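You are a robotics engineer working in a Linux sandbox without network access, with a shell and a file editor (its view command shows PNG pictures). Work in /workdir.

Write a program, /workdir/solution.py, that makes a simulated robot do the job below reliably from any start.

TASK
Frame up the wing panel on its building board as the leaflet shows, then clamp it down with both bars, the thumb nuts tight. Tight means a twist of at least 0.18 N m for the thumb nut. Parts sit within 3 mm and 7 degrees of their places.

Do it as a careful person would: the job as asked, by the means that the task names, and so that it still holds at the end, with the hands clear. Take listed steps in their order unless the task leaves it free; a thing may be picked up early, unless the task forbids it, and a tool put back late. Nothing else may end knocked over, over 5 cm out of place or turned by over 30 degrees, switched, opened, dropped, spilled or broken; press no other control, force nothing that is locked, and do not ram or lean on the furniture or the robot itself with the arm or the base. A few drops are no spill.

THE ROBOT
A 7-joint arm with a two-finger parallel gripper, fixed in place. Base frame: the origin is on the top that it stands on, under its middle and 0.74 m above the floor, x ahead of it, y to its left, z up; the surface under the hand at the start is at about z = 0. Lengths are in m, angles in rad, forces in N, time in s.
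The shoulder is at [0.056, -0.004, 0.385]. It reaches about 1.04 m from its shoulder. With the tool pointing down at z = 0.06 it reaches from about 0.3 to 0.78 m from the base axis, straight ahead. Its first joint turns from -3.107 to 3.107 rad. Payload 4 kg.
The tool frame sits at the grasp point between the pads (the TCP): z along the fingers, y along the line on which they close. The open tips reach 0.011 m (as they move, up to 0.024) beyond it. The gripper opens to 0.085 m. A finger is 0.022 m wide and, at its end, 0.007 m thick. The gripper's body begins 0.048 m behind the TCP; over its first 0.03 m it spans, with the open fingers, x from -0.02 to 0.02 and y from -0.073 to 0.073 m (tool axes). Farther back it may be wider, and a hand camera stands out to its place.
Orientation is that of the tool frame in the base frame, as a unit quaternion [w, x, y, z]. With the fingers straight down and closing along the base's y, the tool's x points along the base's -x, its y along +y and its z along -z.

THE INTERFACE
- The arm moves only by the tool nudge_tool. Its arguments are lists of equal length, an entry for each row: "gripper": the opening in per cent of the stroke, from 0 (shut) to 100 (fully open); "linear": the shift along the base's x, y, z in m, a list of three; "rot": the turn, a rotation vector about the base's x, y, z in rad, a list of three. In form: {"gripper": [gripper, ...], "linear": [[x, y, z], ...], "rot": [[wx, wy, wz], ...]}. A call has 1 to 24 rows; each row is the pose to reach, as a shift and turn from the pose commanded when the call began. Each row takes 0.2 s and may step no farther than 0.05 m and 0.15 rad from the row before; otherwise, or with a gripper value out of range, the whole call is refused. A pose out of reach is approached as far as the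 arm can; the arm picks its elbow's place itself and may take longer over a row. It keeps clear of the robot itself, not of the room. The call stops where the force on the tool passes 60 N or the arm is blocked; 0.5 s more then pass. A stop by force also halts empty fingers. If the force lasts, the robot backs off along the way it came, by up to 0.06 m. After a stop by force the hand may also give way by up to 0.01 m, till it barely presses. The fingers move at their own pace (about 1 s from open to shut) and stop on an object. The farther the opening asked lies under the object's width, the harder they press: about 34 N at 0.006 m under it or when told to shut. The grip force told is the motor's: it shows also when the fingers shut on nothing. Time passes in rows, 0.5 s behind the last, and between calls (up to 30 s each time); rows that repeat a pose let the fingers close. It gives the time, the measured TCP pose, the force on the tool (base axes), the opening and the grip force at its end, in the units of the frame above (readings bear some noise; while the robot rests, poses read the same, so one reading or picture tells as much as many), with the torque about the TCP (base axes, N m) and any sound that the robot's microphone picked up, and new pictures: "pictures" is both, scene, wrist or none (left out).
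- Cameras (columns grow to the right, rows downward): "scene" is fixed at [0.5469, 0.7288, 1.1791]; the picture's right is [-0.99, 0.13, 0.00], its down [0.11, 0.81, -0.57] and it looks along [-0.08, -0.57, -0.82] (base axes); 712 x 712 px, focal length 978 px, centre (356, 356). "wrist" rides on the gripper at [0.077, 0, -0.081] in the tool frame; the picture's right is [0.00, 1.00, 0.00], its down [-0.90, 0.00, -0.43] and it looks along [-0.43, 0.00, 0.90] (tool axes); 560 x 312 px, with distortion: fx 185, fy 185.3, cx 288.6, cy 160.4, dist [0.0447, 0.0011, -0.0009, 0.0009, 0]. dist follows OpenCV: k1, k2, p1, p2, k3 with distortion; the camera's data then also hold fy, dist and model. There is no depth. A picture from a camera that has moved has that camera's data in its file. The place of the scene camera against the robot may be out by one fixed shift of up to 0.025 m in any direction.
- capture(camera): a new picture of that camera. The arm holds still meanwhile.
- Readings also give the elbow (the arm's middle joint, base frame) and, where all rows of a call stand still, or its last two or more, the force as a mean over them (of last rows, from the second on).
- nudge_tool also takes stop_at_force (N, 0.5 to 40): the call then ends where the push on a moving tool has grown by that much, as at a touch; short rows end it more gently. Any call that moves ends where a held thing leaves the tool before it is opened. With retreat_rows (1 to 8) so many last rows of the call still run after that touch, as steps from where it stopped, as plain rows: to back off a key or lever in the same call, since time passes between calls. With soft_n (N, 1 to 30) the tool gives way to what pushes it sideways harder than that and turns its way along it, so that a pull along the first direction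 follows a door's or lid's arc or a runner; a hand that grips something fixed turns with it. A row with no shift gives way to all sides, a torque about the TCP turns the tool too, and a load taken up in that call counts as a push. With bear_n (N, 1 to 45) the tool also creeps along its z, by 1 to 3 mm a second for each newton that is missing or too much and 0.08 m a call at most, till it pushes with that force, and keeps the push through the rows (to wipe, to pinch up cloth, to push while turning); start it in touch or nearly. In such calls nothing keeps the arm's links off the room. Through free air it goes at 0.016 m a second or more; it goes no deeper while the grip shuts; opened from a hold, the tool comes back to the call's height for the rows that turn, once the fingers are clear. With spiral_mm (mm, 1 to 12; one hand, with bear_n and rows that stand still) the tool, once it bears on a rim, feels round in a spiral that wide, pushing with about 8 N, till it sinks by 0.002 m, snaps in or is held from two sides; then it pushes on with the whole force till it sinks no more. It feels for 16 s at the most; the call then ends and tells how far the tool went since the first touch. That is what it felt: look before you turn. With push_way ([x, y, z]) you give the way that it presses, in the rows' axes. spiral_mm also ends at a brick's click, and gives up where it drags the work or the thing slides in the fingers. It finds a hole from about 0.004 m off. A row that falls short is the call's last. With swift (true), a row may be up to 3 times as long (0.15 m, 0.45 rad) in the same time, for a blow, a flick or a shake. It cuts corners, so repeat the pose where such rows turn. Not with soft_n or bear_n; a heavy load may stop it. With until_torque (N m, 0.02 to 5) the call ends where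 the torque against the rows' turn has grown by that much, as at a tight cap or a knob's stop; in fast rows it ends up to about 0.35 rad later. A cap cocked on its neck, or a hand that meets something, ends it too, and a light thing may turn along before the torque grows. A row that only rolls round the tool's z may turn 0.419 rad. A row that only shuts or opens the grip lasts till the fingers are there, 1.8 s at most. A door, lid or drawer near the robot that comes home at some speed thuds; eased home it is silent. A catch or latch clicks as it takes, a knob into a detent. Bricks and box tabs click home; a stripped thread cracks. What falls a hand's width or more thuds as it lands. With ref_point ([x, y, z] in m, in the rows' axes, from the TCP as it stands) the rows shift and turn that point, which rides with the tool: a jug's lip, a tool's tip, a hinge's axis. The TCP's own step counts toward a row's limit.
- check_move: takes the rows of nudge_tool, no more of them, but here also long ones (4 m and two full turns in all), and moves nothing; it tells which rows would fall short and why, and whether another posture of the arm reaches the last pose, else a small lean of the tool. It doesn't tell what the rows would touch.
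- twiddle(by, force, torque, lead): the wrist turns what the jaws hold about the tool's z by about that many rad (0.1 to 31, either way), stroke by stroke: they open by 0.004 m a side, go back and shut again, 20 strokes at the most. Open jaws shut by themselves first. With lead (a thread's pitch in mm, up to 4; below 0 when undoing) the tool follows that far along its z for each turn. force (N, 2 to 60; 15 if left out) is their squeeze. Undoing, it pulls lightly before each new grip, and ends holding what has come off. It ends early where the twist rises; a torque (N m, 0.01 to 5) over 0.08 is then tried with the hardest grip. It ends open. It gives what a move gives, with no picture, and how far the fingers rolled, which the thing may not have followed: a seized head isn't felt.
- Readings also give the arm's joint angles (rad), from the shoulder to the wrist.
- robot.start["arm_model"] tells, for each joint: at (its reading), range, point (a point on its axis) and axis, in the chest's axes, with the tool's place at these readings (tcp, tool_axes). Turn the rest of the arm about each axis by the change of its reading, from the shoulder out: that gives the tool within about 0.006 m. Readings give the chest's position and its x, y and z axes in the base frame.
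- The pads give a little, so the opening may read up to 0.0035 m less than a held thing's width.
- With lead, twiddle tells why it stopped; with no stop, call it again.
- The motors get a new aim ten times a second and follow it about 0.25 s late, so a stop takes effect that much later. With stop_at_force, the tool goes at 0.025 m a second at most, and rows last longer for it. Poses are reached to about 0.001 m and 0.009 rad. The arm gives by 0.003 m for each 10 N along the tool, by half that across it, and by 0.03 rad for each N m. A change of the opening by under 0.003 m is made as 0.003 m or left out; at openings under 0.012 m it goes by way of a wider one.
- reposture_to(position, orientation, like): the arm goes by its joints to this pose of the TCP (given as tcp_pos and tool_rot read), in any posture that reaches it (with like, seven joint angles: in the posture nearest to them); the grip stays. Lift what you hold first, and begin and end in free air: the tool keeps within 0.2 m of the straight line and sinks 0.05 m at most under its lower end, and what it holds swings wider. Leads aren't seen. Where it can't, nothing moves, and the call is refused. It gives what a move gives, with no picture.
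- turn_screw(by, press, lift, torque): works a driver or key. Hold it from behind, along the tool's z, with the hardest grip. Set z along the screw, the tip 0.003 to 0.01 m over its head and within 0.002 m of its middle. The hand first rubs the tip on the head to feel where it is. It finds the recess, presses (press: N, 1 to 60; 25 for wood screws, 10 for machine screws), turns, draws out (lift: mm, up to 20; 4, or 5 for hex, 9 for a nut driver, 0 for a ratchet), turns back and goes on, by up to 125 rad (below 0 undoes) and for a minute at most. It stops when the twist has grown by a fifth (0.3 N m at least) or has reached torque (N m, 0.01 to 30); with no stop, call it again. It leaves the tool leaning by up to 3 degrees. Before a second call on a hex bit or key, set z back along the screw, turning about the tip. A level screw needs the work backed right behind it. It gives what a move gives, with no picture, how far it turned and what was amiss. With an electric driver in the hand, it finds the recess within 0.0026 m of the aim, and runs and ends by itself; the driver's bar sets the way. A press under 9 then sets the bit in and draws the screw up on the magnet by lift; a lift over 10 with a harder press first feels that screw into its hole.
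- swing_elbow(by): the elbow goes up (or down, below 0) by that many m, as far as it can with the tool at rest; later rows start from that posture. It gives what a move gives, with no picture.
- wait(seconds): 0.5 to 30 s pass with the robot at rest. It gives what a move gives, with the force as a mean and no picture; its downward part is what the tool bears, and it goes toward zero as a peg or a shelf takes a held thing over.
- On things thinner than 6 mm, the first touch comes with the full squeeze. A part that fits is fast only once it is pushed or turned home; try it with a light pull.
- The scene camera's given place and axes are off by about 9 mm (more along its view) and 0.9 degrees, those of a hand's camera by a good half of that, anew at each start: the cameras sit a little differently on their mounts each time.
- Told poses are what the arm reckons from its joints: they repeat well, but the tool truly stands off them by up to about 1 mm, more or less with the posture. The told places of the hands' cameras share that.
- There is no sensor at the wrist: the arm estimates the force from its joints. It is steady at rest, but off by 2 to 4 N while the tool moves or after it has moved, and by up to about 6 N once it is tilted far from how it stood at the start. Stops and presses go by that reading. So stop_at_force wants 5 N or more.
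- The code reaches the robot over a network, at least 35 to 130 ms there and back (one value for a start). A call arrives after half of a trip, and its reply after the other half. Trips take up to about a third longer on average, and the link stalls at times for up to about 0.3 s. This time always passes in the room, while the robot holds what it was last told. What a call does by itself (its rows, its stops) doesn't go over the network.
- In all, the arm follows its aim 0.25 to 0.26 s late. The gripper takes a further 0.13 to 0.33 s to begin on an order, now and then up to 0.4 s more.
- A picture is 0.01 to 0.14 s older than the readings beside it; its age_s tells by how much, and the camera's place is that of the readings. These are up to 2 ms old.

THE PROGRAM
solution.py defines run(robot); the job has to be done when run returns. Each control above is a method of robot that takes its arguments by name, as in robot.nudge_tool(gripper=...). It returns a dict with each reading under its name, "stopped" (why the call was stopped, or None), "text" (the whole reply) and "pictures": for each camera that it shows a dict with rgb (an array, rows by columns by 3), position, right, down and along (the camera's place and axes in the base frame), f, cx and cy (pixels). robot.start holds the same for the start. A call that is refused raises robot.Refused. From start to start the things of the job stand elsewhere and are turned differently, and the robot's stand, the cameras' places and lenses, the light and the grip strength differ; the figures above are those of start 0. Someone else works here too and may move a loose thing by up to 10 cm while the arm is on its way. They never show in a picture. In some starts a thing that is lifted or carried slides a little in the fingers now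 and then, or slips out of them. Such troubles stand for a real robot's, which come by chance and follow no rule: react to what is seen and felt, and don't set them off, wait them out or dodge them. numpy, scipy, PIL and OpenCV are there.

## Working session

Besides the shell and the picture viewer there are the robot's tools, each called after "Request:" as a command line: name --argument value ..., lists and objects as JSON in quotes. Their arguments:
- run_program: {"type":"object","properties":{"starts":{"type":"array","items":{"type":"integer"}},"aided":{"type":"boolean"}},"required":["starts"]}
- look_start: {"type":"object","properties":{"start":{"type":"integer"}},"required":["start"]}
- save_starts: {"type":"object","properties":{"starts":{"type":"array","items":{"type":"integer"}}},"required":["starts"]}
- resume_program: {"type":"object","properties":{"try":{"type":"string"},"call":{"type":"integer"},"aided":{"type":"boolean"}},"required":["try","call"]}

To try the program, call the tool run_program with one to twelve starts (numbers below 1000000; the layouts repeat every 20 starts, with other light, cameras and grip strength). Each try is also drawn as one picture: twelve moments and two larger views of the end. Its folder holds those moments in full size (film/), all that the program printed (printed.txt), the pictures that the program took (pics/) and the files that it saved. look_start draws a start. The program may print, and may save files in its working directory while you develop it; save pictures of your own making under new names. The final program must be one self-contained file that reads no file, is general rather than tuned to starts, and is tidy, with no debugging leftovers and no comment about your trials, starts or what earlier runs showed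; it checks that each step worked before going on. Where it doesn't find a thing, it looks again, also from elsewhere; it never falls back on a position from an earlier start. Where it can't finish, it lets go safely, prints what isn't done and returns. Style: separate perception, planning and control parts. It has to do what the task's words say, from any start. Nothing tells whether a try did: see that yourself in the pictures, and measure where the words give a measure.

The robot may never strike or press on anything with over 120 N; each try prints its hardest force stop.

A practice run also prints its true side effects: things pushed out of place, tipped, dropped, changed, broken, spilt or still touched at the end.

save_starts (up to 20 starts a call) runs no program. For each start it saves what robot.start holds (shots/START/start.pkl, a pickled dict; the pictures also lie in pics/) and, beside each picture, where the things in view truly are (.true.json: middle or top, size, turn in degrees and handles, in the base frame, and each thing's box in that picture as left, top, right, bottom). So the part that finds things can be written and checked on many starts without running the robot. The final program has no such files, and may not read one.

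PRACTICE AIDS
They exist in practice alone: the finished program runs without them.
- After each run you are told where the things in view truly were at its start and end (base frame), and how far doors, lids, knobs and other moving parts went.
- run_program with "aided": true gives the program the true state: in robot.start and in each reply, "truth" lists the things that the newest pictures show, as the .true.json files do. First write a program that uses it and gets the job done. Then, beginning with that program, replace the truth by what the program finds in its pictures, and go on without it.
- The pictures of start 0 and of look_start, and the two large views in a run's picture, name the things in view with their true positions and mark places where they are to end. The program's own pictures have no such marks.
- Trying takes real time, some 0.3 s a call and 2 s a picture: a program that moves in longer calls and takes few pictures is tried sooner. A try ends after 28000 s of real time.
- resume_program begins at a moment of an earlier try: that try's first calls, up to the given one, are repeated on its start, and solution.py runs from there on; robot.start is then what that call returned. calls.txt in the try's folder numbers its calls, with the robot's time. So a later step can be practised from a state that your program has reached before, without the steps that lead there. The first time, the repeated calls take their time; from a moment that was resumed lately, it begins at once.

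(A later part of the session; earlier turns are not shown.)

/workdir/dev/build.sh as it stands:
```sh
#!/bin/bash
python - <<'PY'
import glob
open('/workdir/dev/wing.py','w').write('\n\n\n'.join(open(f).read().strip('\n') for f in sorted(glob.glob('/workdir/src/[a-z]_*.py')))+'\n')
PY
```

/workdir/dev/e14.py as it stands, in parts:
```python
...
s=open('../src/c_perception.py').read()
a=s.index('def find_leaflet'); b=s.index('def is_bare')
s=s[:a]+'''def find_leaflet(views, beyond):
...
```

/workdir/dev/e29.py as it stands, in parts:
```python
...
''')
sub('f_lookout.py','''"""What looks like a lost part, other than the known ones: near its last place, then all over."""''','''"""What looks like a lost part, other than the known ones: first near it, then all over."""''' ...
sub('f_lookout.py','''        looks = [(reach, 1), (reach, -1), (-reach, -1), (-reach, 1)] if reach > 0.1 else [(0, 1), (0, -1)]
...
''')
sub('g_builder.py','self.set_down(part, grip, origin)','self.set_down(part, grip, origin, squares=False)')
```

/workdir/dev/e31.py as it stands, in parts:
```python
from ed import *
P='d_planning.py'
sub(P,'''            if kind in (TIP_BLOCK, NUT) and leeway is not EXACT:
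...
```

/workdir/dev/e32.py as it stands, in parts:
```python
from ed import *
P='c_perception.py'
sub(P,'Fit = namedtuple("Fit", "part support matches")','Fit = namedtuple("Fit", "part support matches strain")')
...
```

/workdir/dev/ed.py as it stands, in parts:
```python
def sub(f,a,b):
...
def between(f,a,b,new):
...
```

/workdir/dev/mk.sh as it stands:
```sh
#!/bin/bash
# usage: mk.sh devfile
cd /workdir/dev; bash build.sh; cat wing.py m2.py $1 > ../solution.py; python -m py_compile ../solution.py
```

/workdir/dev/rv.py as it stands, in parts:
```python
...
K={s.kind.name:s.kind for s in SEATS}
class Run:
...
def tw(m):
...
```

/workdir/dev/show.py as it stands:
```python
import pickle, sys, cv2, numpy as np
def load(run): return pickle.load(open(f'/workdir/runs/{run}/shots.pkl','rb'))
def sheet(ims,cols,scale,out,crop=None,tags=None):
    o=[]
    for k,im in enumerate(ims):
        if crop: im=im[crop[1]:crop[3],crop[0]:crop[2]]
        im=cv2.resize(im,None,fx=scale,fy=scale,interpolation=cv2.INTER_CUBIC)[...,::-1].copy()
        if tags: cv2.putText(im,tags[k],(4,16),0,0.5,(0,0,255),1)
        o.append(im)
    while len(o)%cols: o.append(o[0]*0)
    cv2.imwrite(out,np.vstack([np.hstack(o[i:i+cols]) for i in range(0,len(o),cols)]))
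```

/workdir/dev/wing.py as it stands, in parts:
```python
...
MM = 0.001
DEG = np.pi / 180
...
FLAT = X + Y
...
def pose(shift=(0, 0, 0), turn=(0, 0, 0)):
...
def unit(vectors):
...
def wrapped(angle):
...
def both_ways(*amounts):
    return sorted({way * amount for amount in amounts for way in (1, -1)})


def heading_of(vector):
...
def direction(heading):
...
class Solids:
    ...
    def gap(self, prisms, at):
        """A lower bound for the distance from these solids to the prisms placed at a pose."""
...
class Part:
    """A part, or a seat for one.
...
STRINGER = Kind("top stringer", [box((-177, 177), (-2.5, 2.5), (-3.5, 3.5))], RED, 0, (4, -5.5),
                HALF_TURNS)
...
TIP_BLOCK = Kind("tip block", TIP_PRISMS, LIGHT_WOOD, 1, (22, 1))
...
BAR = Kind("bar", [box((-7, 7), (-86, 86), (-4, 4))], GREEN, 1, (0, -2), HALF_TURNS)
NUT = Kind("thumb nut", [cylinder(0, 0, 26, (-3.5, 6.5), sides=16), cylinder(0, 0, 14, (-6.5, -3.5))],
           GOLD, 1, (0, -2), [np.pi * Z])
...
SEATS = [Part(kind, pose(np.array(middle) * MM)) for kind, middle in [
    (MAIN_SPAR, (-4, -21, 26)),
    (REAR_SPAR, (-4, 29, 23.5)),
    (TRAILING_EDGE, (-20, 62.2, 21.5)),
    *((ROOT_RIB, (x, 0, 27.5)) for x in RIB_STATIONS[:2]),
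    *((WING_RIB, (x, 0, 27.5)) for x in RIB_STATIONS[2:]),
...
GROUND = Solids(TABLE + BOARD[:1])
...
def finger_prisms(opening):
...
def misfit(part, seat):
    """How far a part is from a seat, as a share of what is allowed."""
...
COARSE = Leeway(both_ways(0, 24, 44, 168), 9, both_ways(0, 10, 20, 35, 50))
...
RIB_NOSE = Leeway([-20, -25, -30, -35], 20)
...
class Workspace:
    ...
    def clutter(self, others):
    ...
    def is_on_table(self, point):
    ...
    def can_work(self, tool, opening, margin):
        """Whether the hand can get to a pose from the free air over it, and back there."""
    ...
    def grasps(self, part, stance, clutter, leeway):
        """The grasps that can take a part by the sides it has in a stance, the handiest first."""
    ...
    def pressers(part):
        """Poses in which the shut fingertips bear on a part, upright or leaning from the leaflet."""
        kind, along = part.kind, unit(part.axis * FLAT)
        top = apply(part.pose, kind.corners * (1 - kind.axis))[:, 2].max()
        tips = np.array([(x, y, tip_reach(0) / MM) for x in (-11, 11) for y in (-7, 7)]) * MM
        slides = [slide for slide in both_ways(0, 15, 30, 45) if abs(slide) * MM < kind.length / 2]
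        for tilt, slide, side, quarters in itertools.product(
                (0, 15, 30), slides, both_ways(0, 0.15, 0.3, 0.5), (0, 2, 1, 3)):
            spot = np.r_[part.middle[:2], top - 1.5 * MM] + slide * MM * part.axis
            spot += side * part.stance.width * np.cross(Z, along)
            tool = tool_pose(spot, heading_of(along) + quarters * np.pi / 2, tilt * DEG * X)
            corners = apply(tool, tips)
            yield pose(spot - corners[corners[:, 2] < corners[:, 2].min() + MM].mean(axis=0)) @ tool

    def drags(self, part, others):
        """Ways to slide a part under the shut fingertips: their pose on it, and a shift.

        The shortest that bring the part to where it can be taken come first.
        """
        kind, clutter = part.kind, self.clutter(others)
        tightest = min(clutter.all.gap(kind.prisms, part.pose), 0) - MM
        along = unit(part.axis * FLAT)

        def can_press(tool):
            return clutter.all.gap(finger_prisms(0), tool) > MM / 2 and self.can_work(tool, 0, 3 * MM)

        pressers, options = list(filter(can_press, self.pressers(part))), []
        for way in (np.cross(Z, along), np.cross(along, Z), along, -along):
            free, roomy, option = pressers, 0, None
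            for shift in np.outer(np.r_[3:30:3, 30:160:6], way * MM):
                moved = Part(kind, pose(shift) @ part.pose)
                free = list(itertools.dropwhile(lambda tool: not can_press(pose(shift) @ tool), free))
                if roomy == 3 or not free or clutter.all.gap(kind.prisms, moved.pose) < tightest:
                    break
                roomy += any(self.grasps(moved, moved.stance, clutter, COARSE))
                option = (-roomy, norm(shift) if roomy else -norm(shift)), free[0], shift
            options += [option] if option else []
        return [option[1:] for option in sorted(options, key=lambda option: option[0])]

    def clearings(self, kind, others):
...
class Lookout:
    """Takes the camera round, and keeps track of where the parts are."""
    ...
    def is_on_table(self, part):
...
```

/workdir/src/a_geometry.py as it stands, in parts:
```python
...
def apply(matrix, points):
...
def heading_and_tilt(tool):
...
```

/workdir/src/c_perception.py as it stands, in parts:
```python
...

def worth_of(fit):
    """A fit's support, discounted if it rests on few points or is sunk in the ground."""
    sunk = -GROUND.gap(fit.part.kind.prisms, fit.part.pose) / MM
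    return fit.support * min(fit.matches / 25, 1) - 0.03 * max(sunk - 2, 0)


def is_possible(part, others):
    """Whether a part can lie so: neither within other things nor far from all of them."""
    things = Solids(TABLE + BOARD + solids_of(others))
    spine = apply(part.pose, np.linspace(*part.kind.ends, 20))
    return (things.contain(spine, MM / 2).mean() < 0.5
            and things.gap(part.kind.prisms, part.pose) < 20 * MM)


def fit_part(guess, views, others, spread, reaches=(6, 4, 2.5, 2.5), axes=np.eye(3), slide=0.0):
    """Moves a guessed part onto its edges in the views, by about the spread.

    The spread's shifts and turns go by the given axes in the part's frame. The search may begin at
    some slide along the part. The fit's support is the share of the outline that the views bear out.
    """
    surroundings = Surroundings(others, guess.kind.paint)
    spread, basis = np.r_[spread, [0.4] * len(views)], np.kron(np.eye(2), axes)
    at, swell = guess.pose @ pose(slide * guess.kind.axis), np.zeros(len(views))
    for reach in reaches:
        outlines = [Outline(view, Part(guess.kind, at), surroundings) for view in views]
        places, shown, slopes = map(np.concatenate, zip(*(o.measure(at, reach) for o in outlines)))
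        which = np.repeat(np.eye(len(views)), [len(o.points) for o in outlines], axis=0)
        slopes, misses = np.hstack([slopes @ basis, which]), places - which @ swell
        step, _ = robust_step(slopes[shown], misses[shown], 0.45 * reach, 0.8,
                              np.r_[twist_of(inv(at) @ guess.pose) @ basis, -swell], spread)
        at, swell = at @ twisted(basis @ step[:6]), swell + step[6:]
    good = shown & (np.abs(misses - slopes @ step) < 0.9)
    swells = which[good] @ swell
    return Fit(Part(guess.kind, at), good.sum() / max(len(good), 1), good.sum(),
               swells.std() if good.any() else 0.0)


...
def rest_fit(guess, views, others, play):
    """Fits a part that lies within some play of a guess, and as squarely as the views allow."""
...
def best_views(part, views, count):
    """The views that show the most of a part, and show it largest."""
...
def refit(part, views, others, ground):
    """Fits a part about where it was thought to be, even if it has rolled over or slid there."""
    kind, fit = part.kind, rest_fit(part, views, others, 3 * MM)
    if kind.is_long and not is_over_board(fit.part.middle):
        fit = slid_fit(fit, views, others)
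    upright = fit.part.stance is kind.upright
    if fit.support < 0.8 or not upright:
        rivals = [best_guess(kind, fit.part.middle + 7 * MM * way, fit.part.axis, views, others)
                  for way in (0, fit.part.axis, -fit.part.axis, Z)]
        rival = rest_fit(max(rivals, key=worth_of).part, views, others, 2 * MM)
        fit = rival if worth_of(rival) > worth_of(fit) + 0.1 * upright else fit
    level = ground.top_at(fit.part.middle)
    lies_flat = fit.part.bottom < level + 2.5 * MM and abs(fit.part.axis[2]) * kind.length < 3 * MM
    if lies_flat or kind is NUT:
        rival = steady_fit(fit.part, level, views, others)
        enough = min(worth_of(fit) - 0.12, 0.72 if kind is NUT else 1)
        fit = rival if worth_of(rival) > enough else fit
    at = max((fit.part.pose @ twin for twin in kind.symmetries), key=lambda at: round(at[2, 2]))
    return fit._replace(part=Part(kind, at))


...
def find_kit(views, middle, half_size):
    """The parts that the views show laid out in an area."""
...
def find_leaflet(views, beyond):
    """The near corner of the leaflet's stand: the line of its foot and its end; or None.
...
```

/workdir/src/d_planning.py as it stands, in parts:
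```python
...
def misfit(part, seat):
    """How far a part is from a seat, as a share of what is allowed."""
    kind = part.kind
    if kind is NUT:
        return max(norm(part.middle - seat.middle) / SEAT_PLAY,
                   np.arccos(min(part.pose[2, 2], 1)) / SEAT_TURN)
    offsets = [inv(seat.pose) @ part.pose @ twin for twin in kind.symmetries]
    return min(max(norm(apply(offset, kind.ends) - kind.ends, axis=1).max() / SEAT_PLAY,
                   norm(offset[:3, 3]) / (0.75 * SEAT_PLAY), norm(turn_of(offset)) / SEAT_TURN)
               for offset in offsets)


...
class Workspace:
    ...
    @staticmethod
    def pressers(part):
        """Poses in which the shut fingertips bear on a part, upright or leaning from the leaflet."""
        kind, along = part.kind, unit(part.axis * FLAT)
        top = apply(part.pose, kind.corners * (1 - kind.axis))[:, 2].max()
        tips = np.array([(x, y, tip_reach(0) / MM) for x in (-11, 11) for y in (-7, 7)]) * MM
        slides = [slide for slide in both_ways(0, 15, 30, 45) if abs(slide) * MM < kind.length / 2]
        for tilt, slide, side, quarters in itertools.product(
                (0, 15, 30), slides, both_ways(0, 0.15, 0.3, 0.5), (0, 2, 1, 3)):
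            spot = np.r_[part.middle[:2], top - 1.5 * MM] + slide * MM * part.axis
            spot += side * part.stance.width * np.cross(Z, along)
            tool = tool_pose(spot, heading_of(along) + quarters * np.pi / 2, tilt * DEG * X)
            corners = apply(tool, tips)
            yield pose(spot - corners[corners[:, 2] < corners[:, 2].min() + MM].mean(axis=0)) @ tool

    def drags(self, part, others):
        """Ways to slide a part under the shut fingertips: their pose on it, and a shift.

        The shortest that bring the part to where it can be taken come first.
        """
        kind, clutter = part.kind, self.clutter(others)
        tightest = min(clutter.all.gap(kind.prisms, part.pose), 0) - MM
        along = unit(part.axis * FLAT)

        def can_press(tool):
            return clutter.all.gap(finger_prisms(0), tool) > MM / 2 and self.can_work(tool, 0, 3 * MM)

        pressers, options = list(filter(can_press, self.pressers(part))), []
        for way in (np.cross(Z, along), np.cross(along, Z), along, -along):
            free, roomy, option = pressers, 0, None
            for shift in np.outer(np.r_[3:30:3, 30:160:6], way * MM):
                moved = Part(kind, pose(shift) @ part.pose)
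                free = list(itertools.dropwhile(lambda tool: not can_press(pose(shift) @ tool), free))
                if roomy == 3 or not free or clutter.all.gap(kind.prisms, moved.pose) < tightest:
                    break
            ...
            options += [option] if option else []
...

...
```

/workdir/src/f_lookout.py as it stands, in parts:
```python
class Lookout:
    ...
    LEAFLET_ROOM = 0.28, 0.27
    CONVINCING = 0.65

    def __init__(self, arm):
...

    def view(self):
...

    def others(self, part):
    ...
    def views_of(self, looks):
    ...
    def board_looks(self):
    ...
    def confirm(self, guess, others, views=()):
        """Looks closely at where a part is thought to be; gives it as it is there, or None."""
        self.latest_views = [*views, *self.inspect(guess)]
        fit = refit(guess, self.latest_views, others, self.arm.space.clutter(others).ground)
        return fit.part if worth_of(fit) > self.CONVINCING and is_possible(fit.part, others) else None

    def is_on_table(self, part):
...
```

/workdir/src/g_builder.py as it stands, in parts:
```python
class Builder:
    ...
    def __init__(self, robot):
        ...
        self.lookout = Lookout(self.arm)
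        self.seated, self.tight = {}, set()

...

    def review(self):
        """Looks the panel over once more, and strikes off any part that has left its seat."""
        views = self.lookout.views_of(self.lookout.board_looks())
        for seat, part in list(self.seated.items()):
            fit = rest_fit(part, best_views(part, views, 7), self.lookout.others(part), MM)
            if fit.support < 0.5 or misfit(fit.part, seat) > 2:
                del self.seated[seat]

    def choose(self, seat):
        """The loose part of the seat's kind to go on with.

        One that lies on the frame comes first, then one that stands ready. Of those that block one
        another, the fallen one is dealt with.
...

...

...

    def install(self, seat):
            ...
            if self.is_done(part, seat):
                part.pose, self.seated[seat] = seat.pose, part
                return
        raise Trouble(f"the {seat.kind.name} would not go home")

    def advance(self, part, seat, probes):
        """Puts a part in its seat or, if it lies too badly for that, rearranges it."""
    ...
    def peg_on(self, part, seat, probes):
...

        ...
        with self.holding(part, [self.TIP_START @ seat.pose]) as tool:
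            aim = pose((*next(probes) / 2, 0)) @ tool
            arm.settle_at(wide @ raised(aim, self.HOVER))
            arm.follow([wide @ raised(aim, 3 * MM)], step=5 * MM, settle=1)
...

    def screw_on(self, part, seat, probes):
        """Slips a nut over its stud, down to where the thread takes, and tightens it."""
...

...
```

View /workdir/v/a.png

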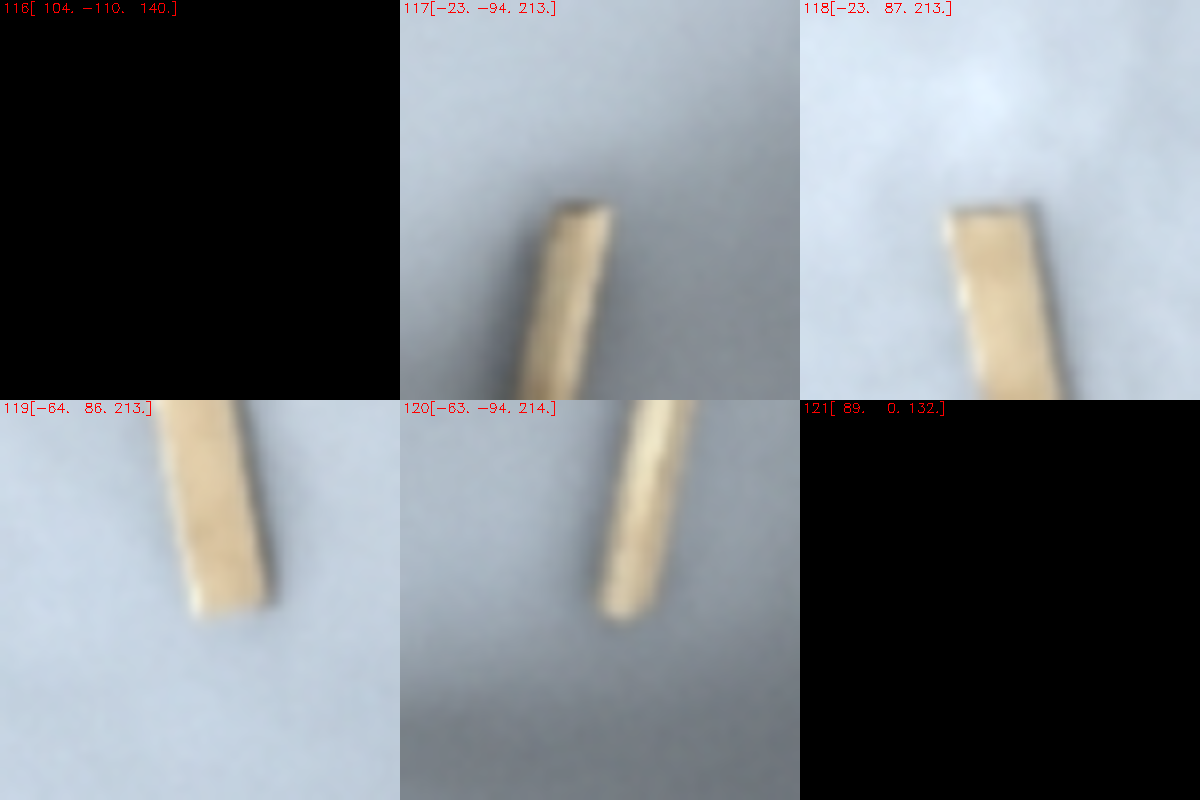

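```bash
cd /workdir/dev; cat > e33.py <<'E'
from ed import *
P='c_perception.py'
between(P,'def worth_of(fit):','def is_possible','''def worth_of(fit):
    """A fit's support, discounted if it rests on few points, is strained or is sunk in the ground."""
    kind = fit.part.kind
    sunk = -GROUND.gap(kind.prisms, fit.part.pose) / MM
    return (fit.support * min(fit.matches / (100 if kind.is_long else 25), 1)
            - 0.2 * max(fit.strain - 0.35, 0) - 0.03 * max(sunk - 2, 0))


''')
sub(P,'''    some slide along the part. The fit's support is the share of the outline that the views bear out.
''','''    some slide along the part. The fit's support is the share of the outline that the views bear out;
    its strain is how unevenly the outline had to swell for that from view to view, in pixels.
''')
sub(P,'if fit.support < 0.8 or not upright:','if worth_of(fit) < 0.8 or not upright:')
F='f_lookout.py'
sub(F,'''        """Looks closely at where a part is thought to be; gives it as it is there, or None."""
''','''        """Looks closely at where a part is thought to be; gives it as it is there, or None.

        Less proof is asked of one that is in a seat, where no stray edge is likely to mimic it.
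        """
''')
sub(F,'''        return fit.part if worth_of(fit) > self.CONVINCING and is_possible(fit.part, others) else None
''','''        is_home = any(misfit(fit.part, seat) < 1 for seat in SEATS if seat.kind is guess.kind)
        enough = self.PLAUSIBLE if is_home else self.CONVINCING
        return fit.part if worth_of(fit) > enough and is_possible(fit.part, others) else None
''')
sub(F,'    CONVINCING = 0.65\n','    PLAUSIBLE, CONVINCING = 0.55, 0.65\n')
G='g_builder.py'
between(G,'    def review(self):','    def choose(self','''    def review(self):
        """Looks the panel over once more, and strikes off any part that has left its seat."""
        lookout = self.lookout
        views = lookout.views_of(lookout.board_looks())
        for seat, part in list(self.seated.items()):
            fit = rest_fit(part, best_views(part, views, 7), lookout.others(part), MM)
            if fit.support < lookout.PLAUSIBLE or misfit(fit.part, seat) > 1.5:
                found = lookout.confirm(part, lookout.others(part))
                if not found or misfit(found, seat) > 1.5:
                    del self.seated[seat]

''')
sub(G,'''                part.pose, self.seated[seat] = seat.pose, part
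                return
''','''                part.pose, self.seated[seat] = seat.pose, part
                return
            if seat.kind is TIP_BLOCK:
                self.correct_tip_aim(part.middle - seat.middle)
''')
sub(G,'''            aim = pose((*next(probes) / 2, 0)) @ tool
''','''            aim = pose((next(probes)[0] / 2, self.tip_aim, 0)) @ tool
''')
sub(G,'''    def screw_on(self''','''    def correct_tip_aim(self, miss):
        """Aims the tip block away from the side where it lies, if it has come down on its tenons."""
        if norm(miss * FLAT) < 8 * MM:
            step = np.sign(miss[1]) * np.clip(abs(miss[1]), 0.8 * MM, 1.5 * MM)
            self.tip_aim = np.clip(self.tip_aim - step, -2 * MM, 2 * MM)

    def screw_on(self''')
sub(G,'self.seated, self.tight = {}, set()','self.seated, self.tight, self.tip_aim = {}, set(), 0.0')
E
python e33.py; bash build.sh; cat > t100.py <<'E'
# regression: seat checks
from rv import *
import sys,re,time
for name in sys.argv[1:]:
    R=Run(name); L=open('../runs/%s/log.txt'%name).read().split('\n'); step=None; line=name[-3:]; bad=[]
    for k,l in enumerate(L[:-1]):
        m=re.match(r'(\d+) (main|rear|trail|lead|top|root|wing|tip|bar|thumb)',l)
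        if m: step=int(m.group(1))
        m=re.match(r'   fit locate #(\d+) ([\d.]+) (\d+) (.*)',l); n=re.match(r'   misfit ([\d.]+)',L[k+1])
        if m and (n and float(n.group(1))<3 or name[-3:] in('111','137') and m.group(1)=='100') and step not in(5,6,7,9,10,11):
            seat=SEATS[step]; i=int(m.group(1)); idx=range(i-(4 if seat.kind.is_long else 2),i+1)
            parts=R.parts(i); me=min((p for p in parts if p.kind is seat.kind),key=lambda p:norm(p.middle-seat.middle)); others=[p for p in parts if p is not me]
            f=refit(seat,[R.view(j) for j in idx],others,R.space.clutter(others).ground); R._v={}
            line+=' %d:%d/%d'%(step,100*worth_of(f),100*f.strain)
            if misfit(f.part,seat)>0.9: bad.append('     #%d step %d %s'%(i,step,tw(inv(seat.pose)@f.part.pose)))
    print(line,*bad,sep='\n',flush=True)
E
(python t100.py 036_start{111,137,119,110,114,115} 032_start10{0,1,2,3,4} > /tmp/a.txt 2>&1 &  python t100.py 036_start{116,118,120,122,124,112} 032_start1{05,06,07,08,09,13,17} > /tmp/b.txt 2>&1; wait); cat /tmp/a.txt /tmp/b.txt
```

```text
111 0:85/12 1:92/19 2:88/3 3:93/14 4:95/20 8:90/5 12:94/9 13:75/34 13:91/46 14:98/7 15:86/16 16:93/9 17:90/12 18:100/16 19:97/1
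     #126 step 13 [ 0.11 -1.64 -0.43 40.64 -0.03 -0.02]
137 0:94/4 1:93/14 2:77/12 3:97/15 4:91/10 8:96/2 12:97/4 13:76/20 14:100/12 15:82/8 16:93/8 17:94/8 18:100/10 19:95/4
119 0:90/7 1:91/11 2:89/12 3:97/14 4:94/27 8:91/4 12:88/10 13:89/19 14:100/10
110 0:82/13 1:94/18 2:94/8 3:97/19 4:98/14 8:96/10 12:94/9 13:90/20 14:99/9 15:98/8 16:86/13 17:85/16 18:100/15 19:100/7
114 0:87/15 1:92/20 2:86/14 3:96/14 4:96/21 8:95/13 12:91/12 13:81/16 14:96/7 15:87/8 16:83/15 17:83/11 18:95/4 19:97/8
115 0:91/6 1:93/9 2:96/6 3:96/9 4:96/9 8:94/8 12:92/17 13:96/18 14:99/9 15:100/9 16:93/9 17:94/13 18:100/6 19:95/4
100 0:88/8 1:92/19 2:92/12 3:97/15 4:97/12 8:85/8 12:83/4 13:96/25 14:95/7
     #106 step 14 [-1.29  1.01  1.31 -0.   -0.    0.15]
101 0:75/17 1:91/21 2:88/17 3:95/12 4:98/7 8:93/12 12:93/6 13:82/16 14:94/6 15:88/14 16:91/4 17:86/8 18:100/11 19:91/27
102 0:91/6 1:93/5 2:95/5 3:97/15 4:95/12 8:96/7 12:96/2 13:87/23 14:100/19 15:97/14 16:89/11 17:88/4 18:100/15 19:100/8
103 0:92/9 1:91/12 2:100/17 3:96/12 4:94/12 8:96/7 12:92/14 13:97/21 14:100/10 15:85/15 16:90/8 17:90/3 18:97/9 19:98/7
104 0:85/10 1:90/13 2:97/4 3:97/20 4:96/27 8:94/9 12:95/9 13:92/13 14:99/12 15:88/9 16:90/8 17:89/11 18:100/9
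116 0:75/10 1:90/18 2:95/21 3:95/12 4:97/20 8:96/3 12:93/8 13:92/19 14:100/9 15:94/18 16:85/10 17:86/7 18:97/14 19:100/6
118 0:85/15 1:93/20 2:92/19 3:97/15 4:95/25 8:91/7 12:96/8 13:91/13 14:96/11 15:91/5 16:88/6 17:86/7 18:100/9 19:93/3
120 0:84/12 1:94/16 2:90/14 3:94/17 4:94/9 8:96/8 12:92/10 13:94/22 14:100/10 15:94/20 16:88/8 17:86/10 18:100/14 19:88/10
122 0:92/5 1:92/16 2:95/4 3:97/13 4:96/14 8:96/9 12:95/6 13:89/21 14:100/12 15:89/15 16:90/12 17:87/16 18:91/5 19:93/11
124 0:87/10 1:93/9 2:100/6 3:97/9 4:95/11 8:96/7 12:96/6 13:95/11 14:99/7 15:83/13 16:94/4 17:91/7 18:100/14 19:100/2
112 0:88/11 1:91/14 2:76/10 3:97/13 4:94/9 8:97/11
105 0:89/7 1:92/7 2:95/16 3:97/19 4:95/14 8:95/3 12:93/7 13:94/18 14:95/14 15:97/8 16:88/9 17:88/12 18:100/5 19:100/8
106 0:88/14 1:93/14 2:91/5 3:97/16 4:95/8 8:97/5 12:96/8 13:91/11 14:99/6 15:87/8 16:91/12 17:89/12 18:97/18 19:97/6
107 0:89/7 1:91/15 2:91/5 3:96/15 4:97/8 8:97/1 12:94/4 13:81/14 14:99/9 15:78/11 16:92/8 17:88/3 18:95/11 19:98/5
108 0:92/6 1:92/8 2:96/13 3:97/15 4:96/10 8:95/2 12:95/6 13:88/25 14:100/7 15:97/8 16:91/12 17:89/7 18:97/9 19:96/9
109 0:88/9 1:91/12 2:92/5 3:97/21 4:96/5 8:95/6 12:97/3 13:84/21 14:100/5 15:80/12 16:92/7 17:92/12 18:97/16 19:100/11
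113 0:94/5 1:92/6 2:97/6 3:97/9 4:95/6 8:95/6 12:95/11 13:98/15 14:100/14 15:98/12 16:93/12 17:94/11 18:93/6 19:89/4
117 0:90/6 1:93/5 2:94/7 3:96/3 4:96/10 8:94/7 12:97/2 13:91/21 14:100/11 15:86/8 16:94/9 17:92/6 18:98/11 19:97/9
```

```bash
cd /workdir/dev; cat > t93.py <<'E'
from rv import *
import time
R=Run('036_start112'); sp=R.space
parts=[Part(K[n],p) for n,p,_ in R.state['parts']]
me=min(parts,key=lambda p:norm(p.middle-np.array([.216,.024,0]))); others=[p for p in parts if p is not me]
print(tw(me.pose),me.axis); cl=sp.clutter(others)
print(cl.all.gap(me.kind.prisms,me.pose))
r=[(cl.all.gap(finger_prisms(0),t)*1000,sp.can_work(t,0,3*MM),t) for t in sp.pressers(me)]
r.sort(key=lambda x:-x[0])
for g,c,t in r[:12]: print(round(g,2),c,t[:3,3]*1000,np.degrees(heading_and_tilt(t)[0]).round(),np.degrees(heading_and_tilt(t)[1]).round())
print([apply(at,p.corners).min(0)*1000 for p,at in sp.plates if at[0,3]>0.2])
E
python t93.py; sed -n '/^class Solids/,$p' ../src/a_geometry.py
```

```text
[219.86  24.24   1.76   1.91  89.99  -1.91] [0.04 1.   0.  ]
0.0002110426315114211
1.52 False [220.8  -20.84  25.74] 178.0 [ 0. -0.  0.]
1.52 False [220.8  -20.84  25.74] -2.0 [-0.  0.  0.]
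0.91 False [222.54  13.54  27.77] 88.0 [15. -0.  0.]
0.91 False [222.54  13.54  27.77] -92.0 [15.  0. -0.]
0.88 False [222.54   6.66  28.02] 88.0 [30. -0.  0.]
0.88 False [222.54   6.66  28.02] -92.0 [30.  0. -0.]
0.79 False [222.08   9.13  25.74] -92.0 [ 0.  0. -0.]
0.79 False [222.08   9.13  25.74] 88.0 [-0. -0.  0.]
0.77 False [222.71  24.12  25.74] 88.0 [-0. -0.  0.]
0.77 False [222.71  24.12  25.74] -92.0 [ 0.  0. -0.]
0.32 False [221.6   51.74  28.02] 88.0 [30. -0.  0.]
0.32 False [221.6   51.74  28.02] -92.0 [30.  0. -0.]
[array([229.43, 112.35,   0.  ]), array([311.84, -10.67,   0.  ]), array([284.6 , -10.91,   0.  ]), array([338.85, -10.56,   0.  ]), array([230.84, -10.75,   0.  ]), array([257.75, -10.87,   0.  ])]
class Solids:
    """Placed prisms, stacked so that rays and gaps are worked out for all of them at once."""

    FAR = 25 * MM

    def __init__(self, placed):
        corners = max(len(prism.corners) for prism, _ in placed)
        faces = max(len(prism.levels) for prism, _ in placed)
        self.corners = np.array([np.resize(apply(at, prism.corners), (corners, 3))
                                 for prism, at in placed])
        self.normals = np.array([np.resize(prism.normals @ at[:3, :3].T, (faces, 3))
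                                 for prism, at in placed])
        self.levels = (self.corners @ self.normals.transpose(0, 2, 1)).max(axis=1)
        self.lows = self.corners.min(axis=1) - self.FAR
        self.highs = self.corners.max(axis=1) + self.FAR

    def entry(self, origin, rays, grow=0.0):
        """Where each ray enters each solid, as a share of the ray; infinite if it misses."""
        rate = self.normals @ rays.T
        rate[np.abs(rate) < 1e-12] = 1e-12
        share = (self.levels + grow - self.normals @ origin)[..., None] / rate
        enter = np.where(rate < 0, share, 0).max(axis=1)
        leave = np.where(rate > 0, share, np.inf).min(axis=1)
        return np.where(enter < leave, enter, np.inf)

    def gap(self, prisms, at):
        """A lower bound for the distance from these solids to the prisms placed at a pose."""
        gaps = [self.FAR]
        for prism in prisms:
            corners = apply(at, prism.corners)
            near = ((corners.min(axis=0) < self.highs) & (corners.max(axis=0) > self.lows)).all(axis=1)
            if near.any():
                normals = prism.normals @ at[:3, :3].T
                ours = (self.normals[near] @ corners.T).min(axis=2) - self.levels[near]
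                theirs = (self.corners[near] @ normals.T).min(axis=1)
                theirs -= (corners @ normals.T).max(axis=0)
                gaps.append(np.maximum(ours.max(axis=1), theirs.max(axis=1)).min())
        return min(gaps)

    def contain(self, points, grow):
        """Which of the points lie in any of these solids, each grown by some distance."""
        return ((self.normals @ points.T).T < self.levels.T + grow).all(axis=1).any(axis=1)

    def top_at(self, point):
        """The height of the highest of these solids over or under a point."""
        return 1 - self.entry(np.r_[point[:2], 1], -Z[None]).min()


def placed(prisms, at=np.eye(4)):
    return [(prism, at) for prism in prisms]
```

```bash
cd /workdir/dev; cat > e34.py <<'E'
from ed import *
P='d_planning.py'
sub('a_geometry.py','for way in (1, -1)})\n','for way in (1, -1)}, key=abs)\n')
sub(P,'(0, 15, 30), slides, both_ways','both_ways(0, 15, 30), slides, both_ways')
sub(P,'"""Poses in which the shut fingertips bear on a part, upright or leaning from the leaflet."""','"""Poses in which the shut fingertips bear on a part, the squarest first."""')
between(P,'        def can_press(tool):','            options += [option] if option','''        def can_press(tool):
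            return clutter.all.gap(finger_prisms(0), tool) > MM / 2 and self.can_work(tool, 0, 3 * MM)

        pressers, options = list(filter(can_press, self.pressers(part))), []
        for way in (np.cross(Z, along), np.cross(along, Z), along, -along):
            free, path, roomy, option = pressers, [], 0, None
            for shift in np.outer(np.r_[3:30:3, 30:160:6], way * MM):
                path.insert(0, pose(shift))
                moved = Part(kind, path[0] @ part.pose)
                free = list(itertools.dropwhile(
                    lambda tool: not all(can_press(step @ tool) for step in path), free))
                if roomy == 3 or not free or clutter.all.gap(kind.prisms, moved.pose) < tightest:
                    break
                roomy += any(self.grasps(moved, moved.stance, clutter, COARSE))
                option = (-roomy, norm(shift) if roomy else -norm(shift)), free[0], shift
''')
E
python e34.py; bash build.sh; cat > t93.py <<'E'
from rv import *
import time
R=Run('036_start112'); sp=R.space; print(sp.shoulder)
parts=[Part(K[n],p) for n,p,_ in R.state['parts']]
me=min(parts,key=lambda p:norm(p.middle-np.array([.216,.024,0]))); others=[p for p in parts if p is not me]
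for k in range(4):
    t=time.time(); D=sp.drags(me,others); print(me.middle*1000,round(time.time()-t,1),*[(a[:3,3]*1000,np.degrees(heading_and_tilt(a)[0]).round(),np.degrees(heading_and_tilt(a)[1]).round(),b*1000) for a,b in D],sep='\n   ')
    me.pose=pose(D[0][1])@me.pose
    if any(sp.grasps(me,me.stance,sp.clutter(others),RIB_NOSE)): print('ok',me.middle); break
E
python t93.py; grep -n "both_ways" wing.py
```

```text
[ 0.28 -0.22  0.38]
[219.86  24.24   1.76]
   0.9
   (array([223.35, -21.51,  26.73]), np.float64(178.0), array([-15.,  -0.,   0.]), array([ -1.14, -26.98,  -0.  ]))
   (array([222.25,  19.71,  27.77]), np.float64(88.0), array([-15.,  -0.,   0.]), array([ 0.64, 14.99,  0.  ]))
   (array([220.51, -21.39,  26.73]), np.float64(178.0), array([-15.,  -0.,   0.]), array([ 3.  , -0.13,  0.  ]))
[218.72  -2.74   1.76]
   1.0
   (array([222.04, -45.47,  28.02]), np.float64(88.0), array([-30.,  -0.,   0.]), array([ 1.27, 29.97,  0.  ]))
   (array([223.31, -22.38,  27.77]), np.float64(88.0), array([-15.,  -0.,   0.]), array([ -0.89, -20.98,  -0.  ]))
   (array([223.31, -22.38,  27.77]), np.float64(88.0), array([-15.,  -0.,   0.]), array([ 3.  , -0.13,  0.  ]))
[219.99  27.23   1.76]
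   0.9
   (array([223.31, -15.5 ,  28.02]), np.float64(88.0), array([-30.,  -0.,   0.]), array([ -1.27, -29.97,  -0.  ]))
   (array([222.37,  22.7 ,  27.77]), np.float64(88.0), array([-15.,  -0.,   0.]), array([ 0.51, 11.99,  0.  ]))
[218.72  -2.74   1.76]
   1.1
   (array([222.04, -45.47,  28.02]), np.float64(88.0), array([-30.,  -0.,   0.]), array([ 1.27, 29.97,  0.  ]))
   (array([223.31, -22.38,  27.77]), np.float64(88.0), array([-15.,  -0.,   0.]), array([ -0.89, -20.98,  -0.  ]))
   (array([223.31, -22.38,  27.77]), np.float64(88.0), array([-15.,  -0.,   0.]), array([ 3.  , -0.13,  0.  ]))
88:def both_ways(*amounts):
1014:              for slide in both_ways(*range(10, 61, 10))]
1205:EXACT = Leeway(both_ways(0, 3, 6, 12, 24, 38), 9)
1206:LOOSE = Leeway(EXACT.slides + both_ways(18, 30, 44, 60, 100, 140, 156, 168), 72)
1207:COARSE = Leeway(both_ways(0, 24, 44, 168), 9, both_ways(0, 10, 20, 35, 50))
1208:LEANING = Leeway([0], 9, both_ways(40, 45, 50))
1241:        skews = np.r_[both_ways(0, 3, 6, 9), -np.sign(tipped) * np.arange(
1431:        slides = [slide for slide in both_ways(0, 15, 30, 45) if abs(slide) * MM < kind.length / 2]
1433:                both_ways(0, 15, 30), slides, both_ways(0, 0.15, 0.3, 0.5), (0, 2, 1, 3)):
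```

```bash
cd /workdir/dev; cat > e35.py <<'E'
from ed import *
P='d_planning.py'
sub(P,'''    def pressers(part):''','''    def pressers(part, along):''')
sub(P,'''        kind, along = part.kind, unit(part.axis * FLAT)
        top =''','''        kind = part.kind
        top =''')
sub(P,'''        along = unit(part.axis * FLAT)

        def can_press''','''        heading = heading_of(part.axis)
        off_square = wrapped(4 * heading) / 4
        along = direction(heading - off_square * (abs(off_square) < 10 * DEG))

        def can_press''')
sub(P,'self.pressers(part)','self.pressers(part, along)')
sub(P,'''        The shortest that bring the part to where it can be taken come first.
''','''        The shortest that bring the part to where it can be taken come first. One that lies nearly
        square to the board goes squarely, as the gaps between the board and the racks do.
''')
E
python e35.py; bash build.sh; sed -i 's/range(4)/range(6)/' t93.py; python t93.py
```

```text
[ 0.28 -0.22  0.38]
[219.86  24.24   1.76]
   1.9
   (array([220.81, -14.8 ,  26.03]), np.float64(180.0), array([-30.,  -0.,   0.]), array([  -0., -108.,   -0.]))
   (array([222.08,  11.71,  28.03]), np.float64(90.0), array([-30.,  -0.,   0.]), array([ 0., 48.,  0.]))
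   (array([220.81, -21.28,  26.73]), np.float64(180.0), array([-15.,  -0.,   0.]), array([ 3., -0.,  0.]))
ok [ 0.22 -0.08  0.  ]
```

```bash
cd /workdir/dev; cat > t101.py <<'E'
from rv import *
import sys,time
for name in sys.argv[1:]:
    R=Run(name); n=sum(s[0] is None for s in R.S); views=[R.view(i) for i in range(n)]; t=time.time()
    leaf=find_leaflet(views,0.25); parts=[p for p in find_kit(views,*Lookout.TABLE_AREA) if R.space.is_on_table(p.middle)]
    for p in parts: p.pose=rest_fit(p,best_views(p,views,9),[q for q in parts if q is not p],2*MM).part.pose
    home=[Part(K[k],p) for k,p in R.state['home']]
    worst=[]
    for p in parts:
        h=min(home,key=lambda h:norm(h.middle-p.middle)+(h.kind is not p.kind)); d=norm(h.middle-p.middle)*1000
        if d>0.5 or (p.kind not in(NUT,BAR,STRINGER) and p.pose[0,0]<0.99): worst.append((p.kind.name,(p.middle*1000).round(1),round(d,1)))
    print(name,len(parts),np.round(leaf,3),np.round(R.state['leaflet'],3),worst,round(time.time()-t),flush=True)
E
(python t101.py 036_start{111,137,119,110,114,115} 032_start10{0,1,2,3,4} > /tmp/a.txt 2>&1 &  python t101.py 036_start{116,118,120,122,124,112} 032_start1{05,06,07,08,09,13,17} > /tmp/b.txt 2>&1; wait); cat /tmp/a.txt /tmp/b.txt
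```

```text
036_start111 20 [0.28 0.22] [0.28 0.22] [] 7
036_start137 20 [0.28 0.19] [0.28 0.19] [] 6
036_start119 20 [0.28 0.21] [0.28 0.21] [('leading edge', array([-20. , 151.7,  15.8]), np.float64(14.4))] 8
036_start110 20 [0.28 0.19] [0.28 0.19] [] 7
036_start114 20 [0.29 0.23] [0.29 0.23] [] 8
036_start115 20 [0.28 0.2 ] [0.28 0.2 ] [] 7
032_start100 20 [0.29 0.2 ] [0.29 0.2 ] [] 8
032_start101 20 [0.28 0.19] [0.28 0.19] [] 8
032_start102 20 [0.28 0.2 ] [0.28 0.2 ] [] 8
032_start103 20 [0.28 0.21] [0.28 0.21] [] 7
032_start104 20 [0.29 0.24] [0.29 0.24] [] 7
036_start116 20 [0.29 0.23] [0.29 0.23] [] 7
036_start118 20 [0.29 0.23] [0.29 0.23] [] 8
036_start120 20 [0.29 0.2 ] [0.29 0.2 ] [] 8
036_start122 20 [0.28 0.2 ] [0.28 0.2 ] [] 8
036_start124 20 [0.29 0.24] [0.29 0.24] [] 7
036_start112 20 [0.29 0.19] [0.29 0.19] [] 7
032_start105 20 [0.29 0.23] [0.29 0.23] [] 7
032_start106 20 [0.29 0.16] [0.29 0.16] [] 7
032_start107 20 [0.28 0.25] [0.28 0.25] [] 8
032_start108 20 [0.28 0.19] [0.28 0.19] [] 8
032_start109 20 [0.29 0.22] [0.29 0.22] [] 6
032_start113 20 [0.29 0.22] [0.29 0.22] [] 6
032_start117 20 [0.28 0.19] [0.28 0.19] [] 7
```

```bash
cd /workdir/dev; bash build.sh; awk 'length>104' wing.py | head; python -m pyflakes wing.py 2>/dev/null; rm -rf src037; cp -r ../src src037; bash mk.sh d7.py; python -c "import ast;ast.parse(open('/workdir/solution.py').read())"; tail -5 ../solution.py
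```

```text
        except (Trouble,B.arm.robot.Refused) as e:
            say(''.join(traceback.format_tb(e.__traceback__)[-3:]),'GAVEUP',repr(e)); print('GAVE UP',STATE['tag'],repr(e)); dump(B,'statefail%d.pkl'%STATE['tag']); B.let_go(); return
    say('20 review'); STATE['tag']=20
    wrap(None,'rest_fit',lambda r,g,*x: say('   review',g.kind.name,'%.2f %d'%(r.support,r.matches),tw(inv(g.pose)@r.part.pose),vs(g)))
    B.review(); print('seated',len(B.seated),'t',B.arm.reading['time_s'])
```

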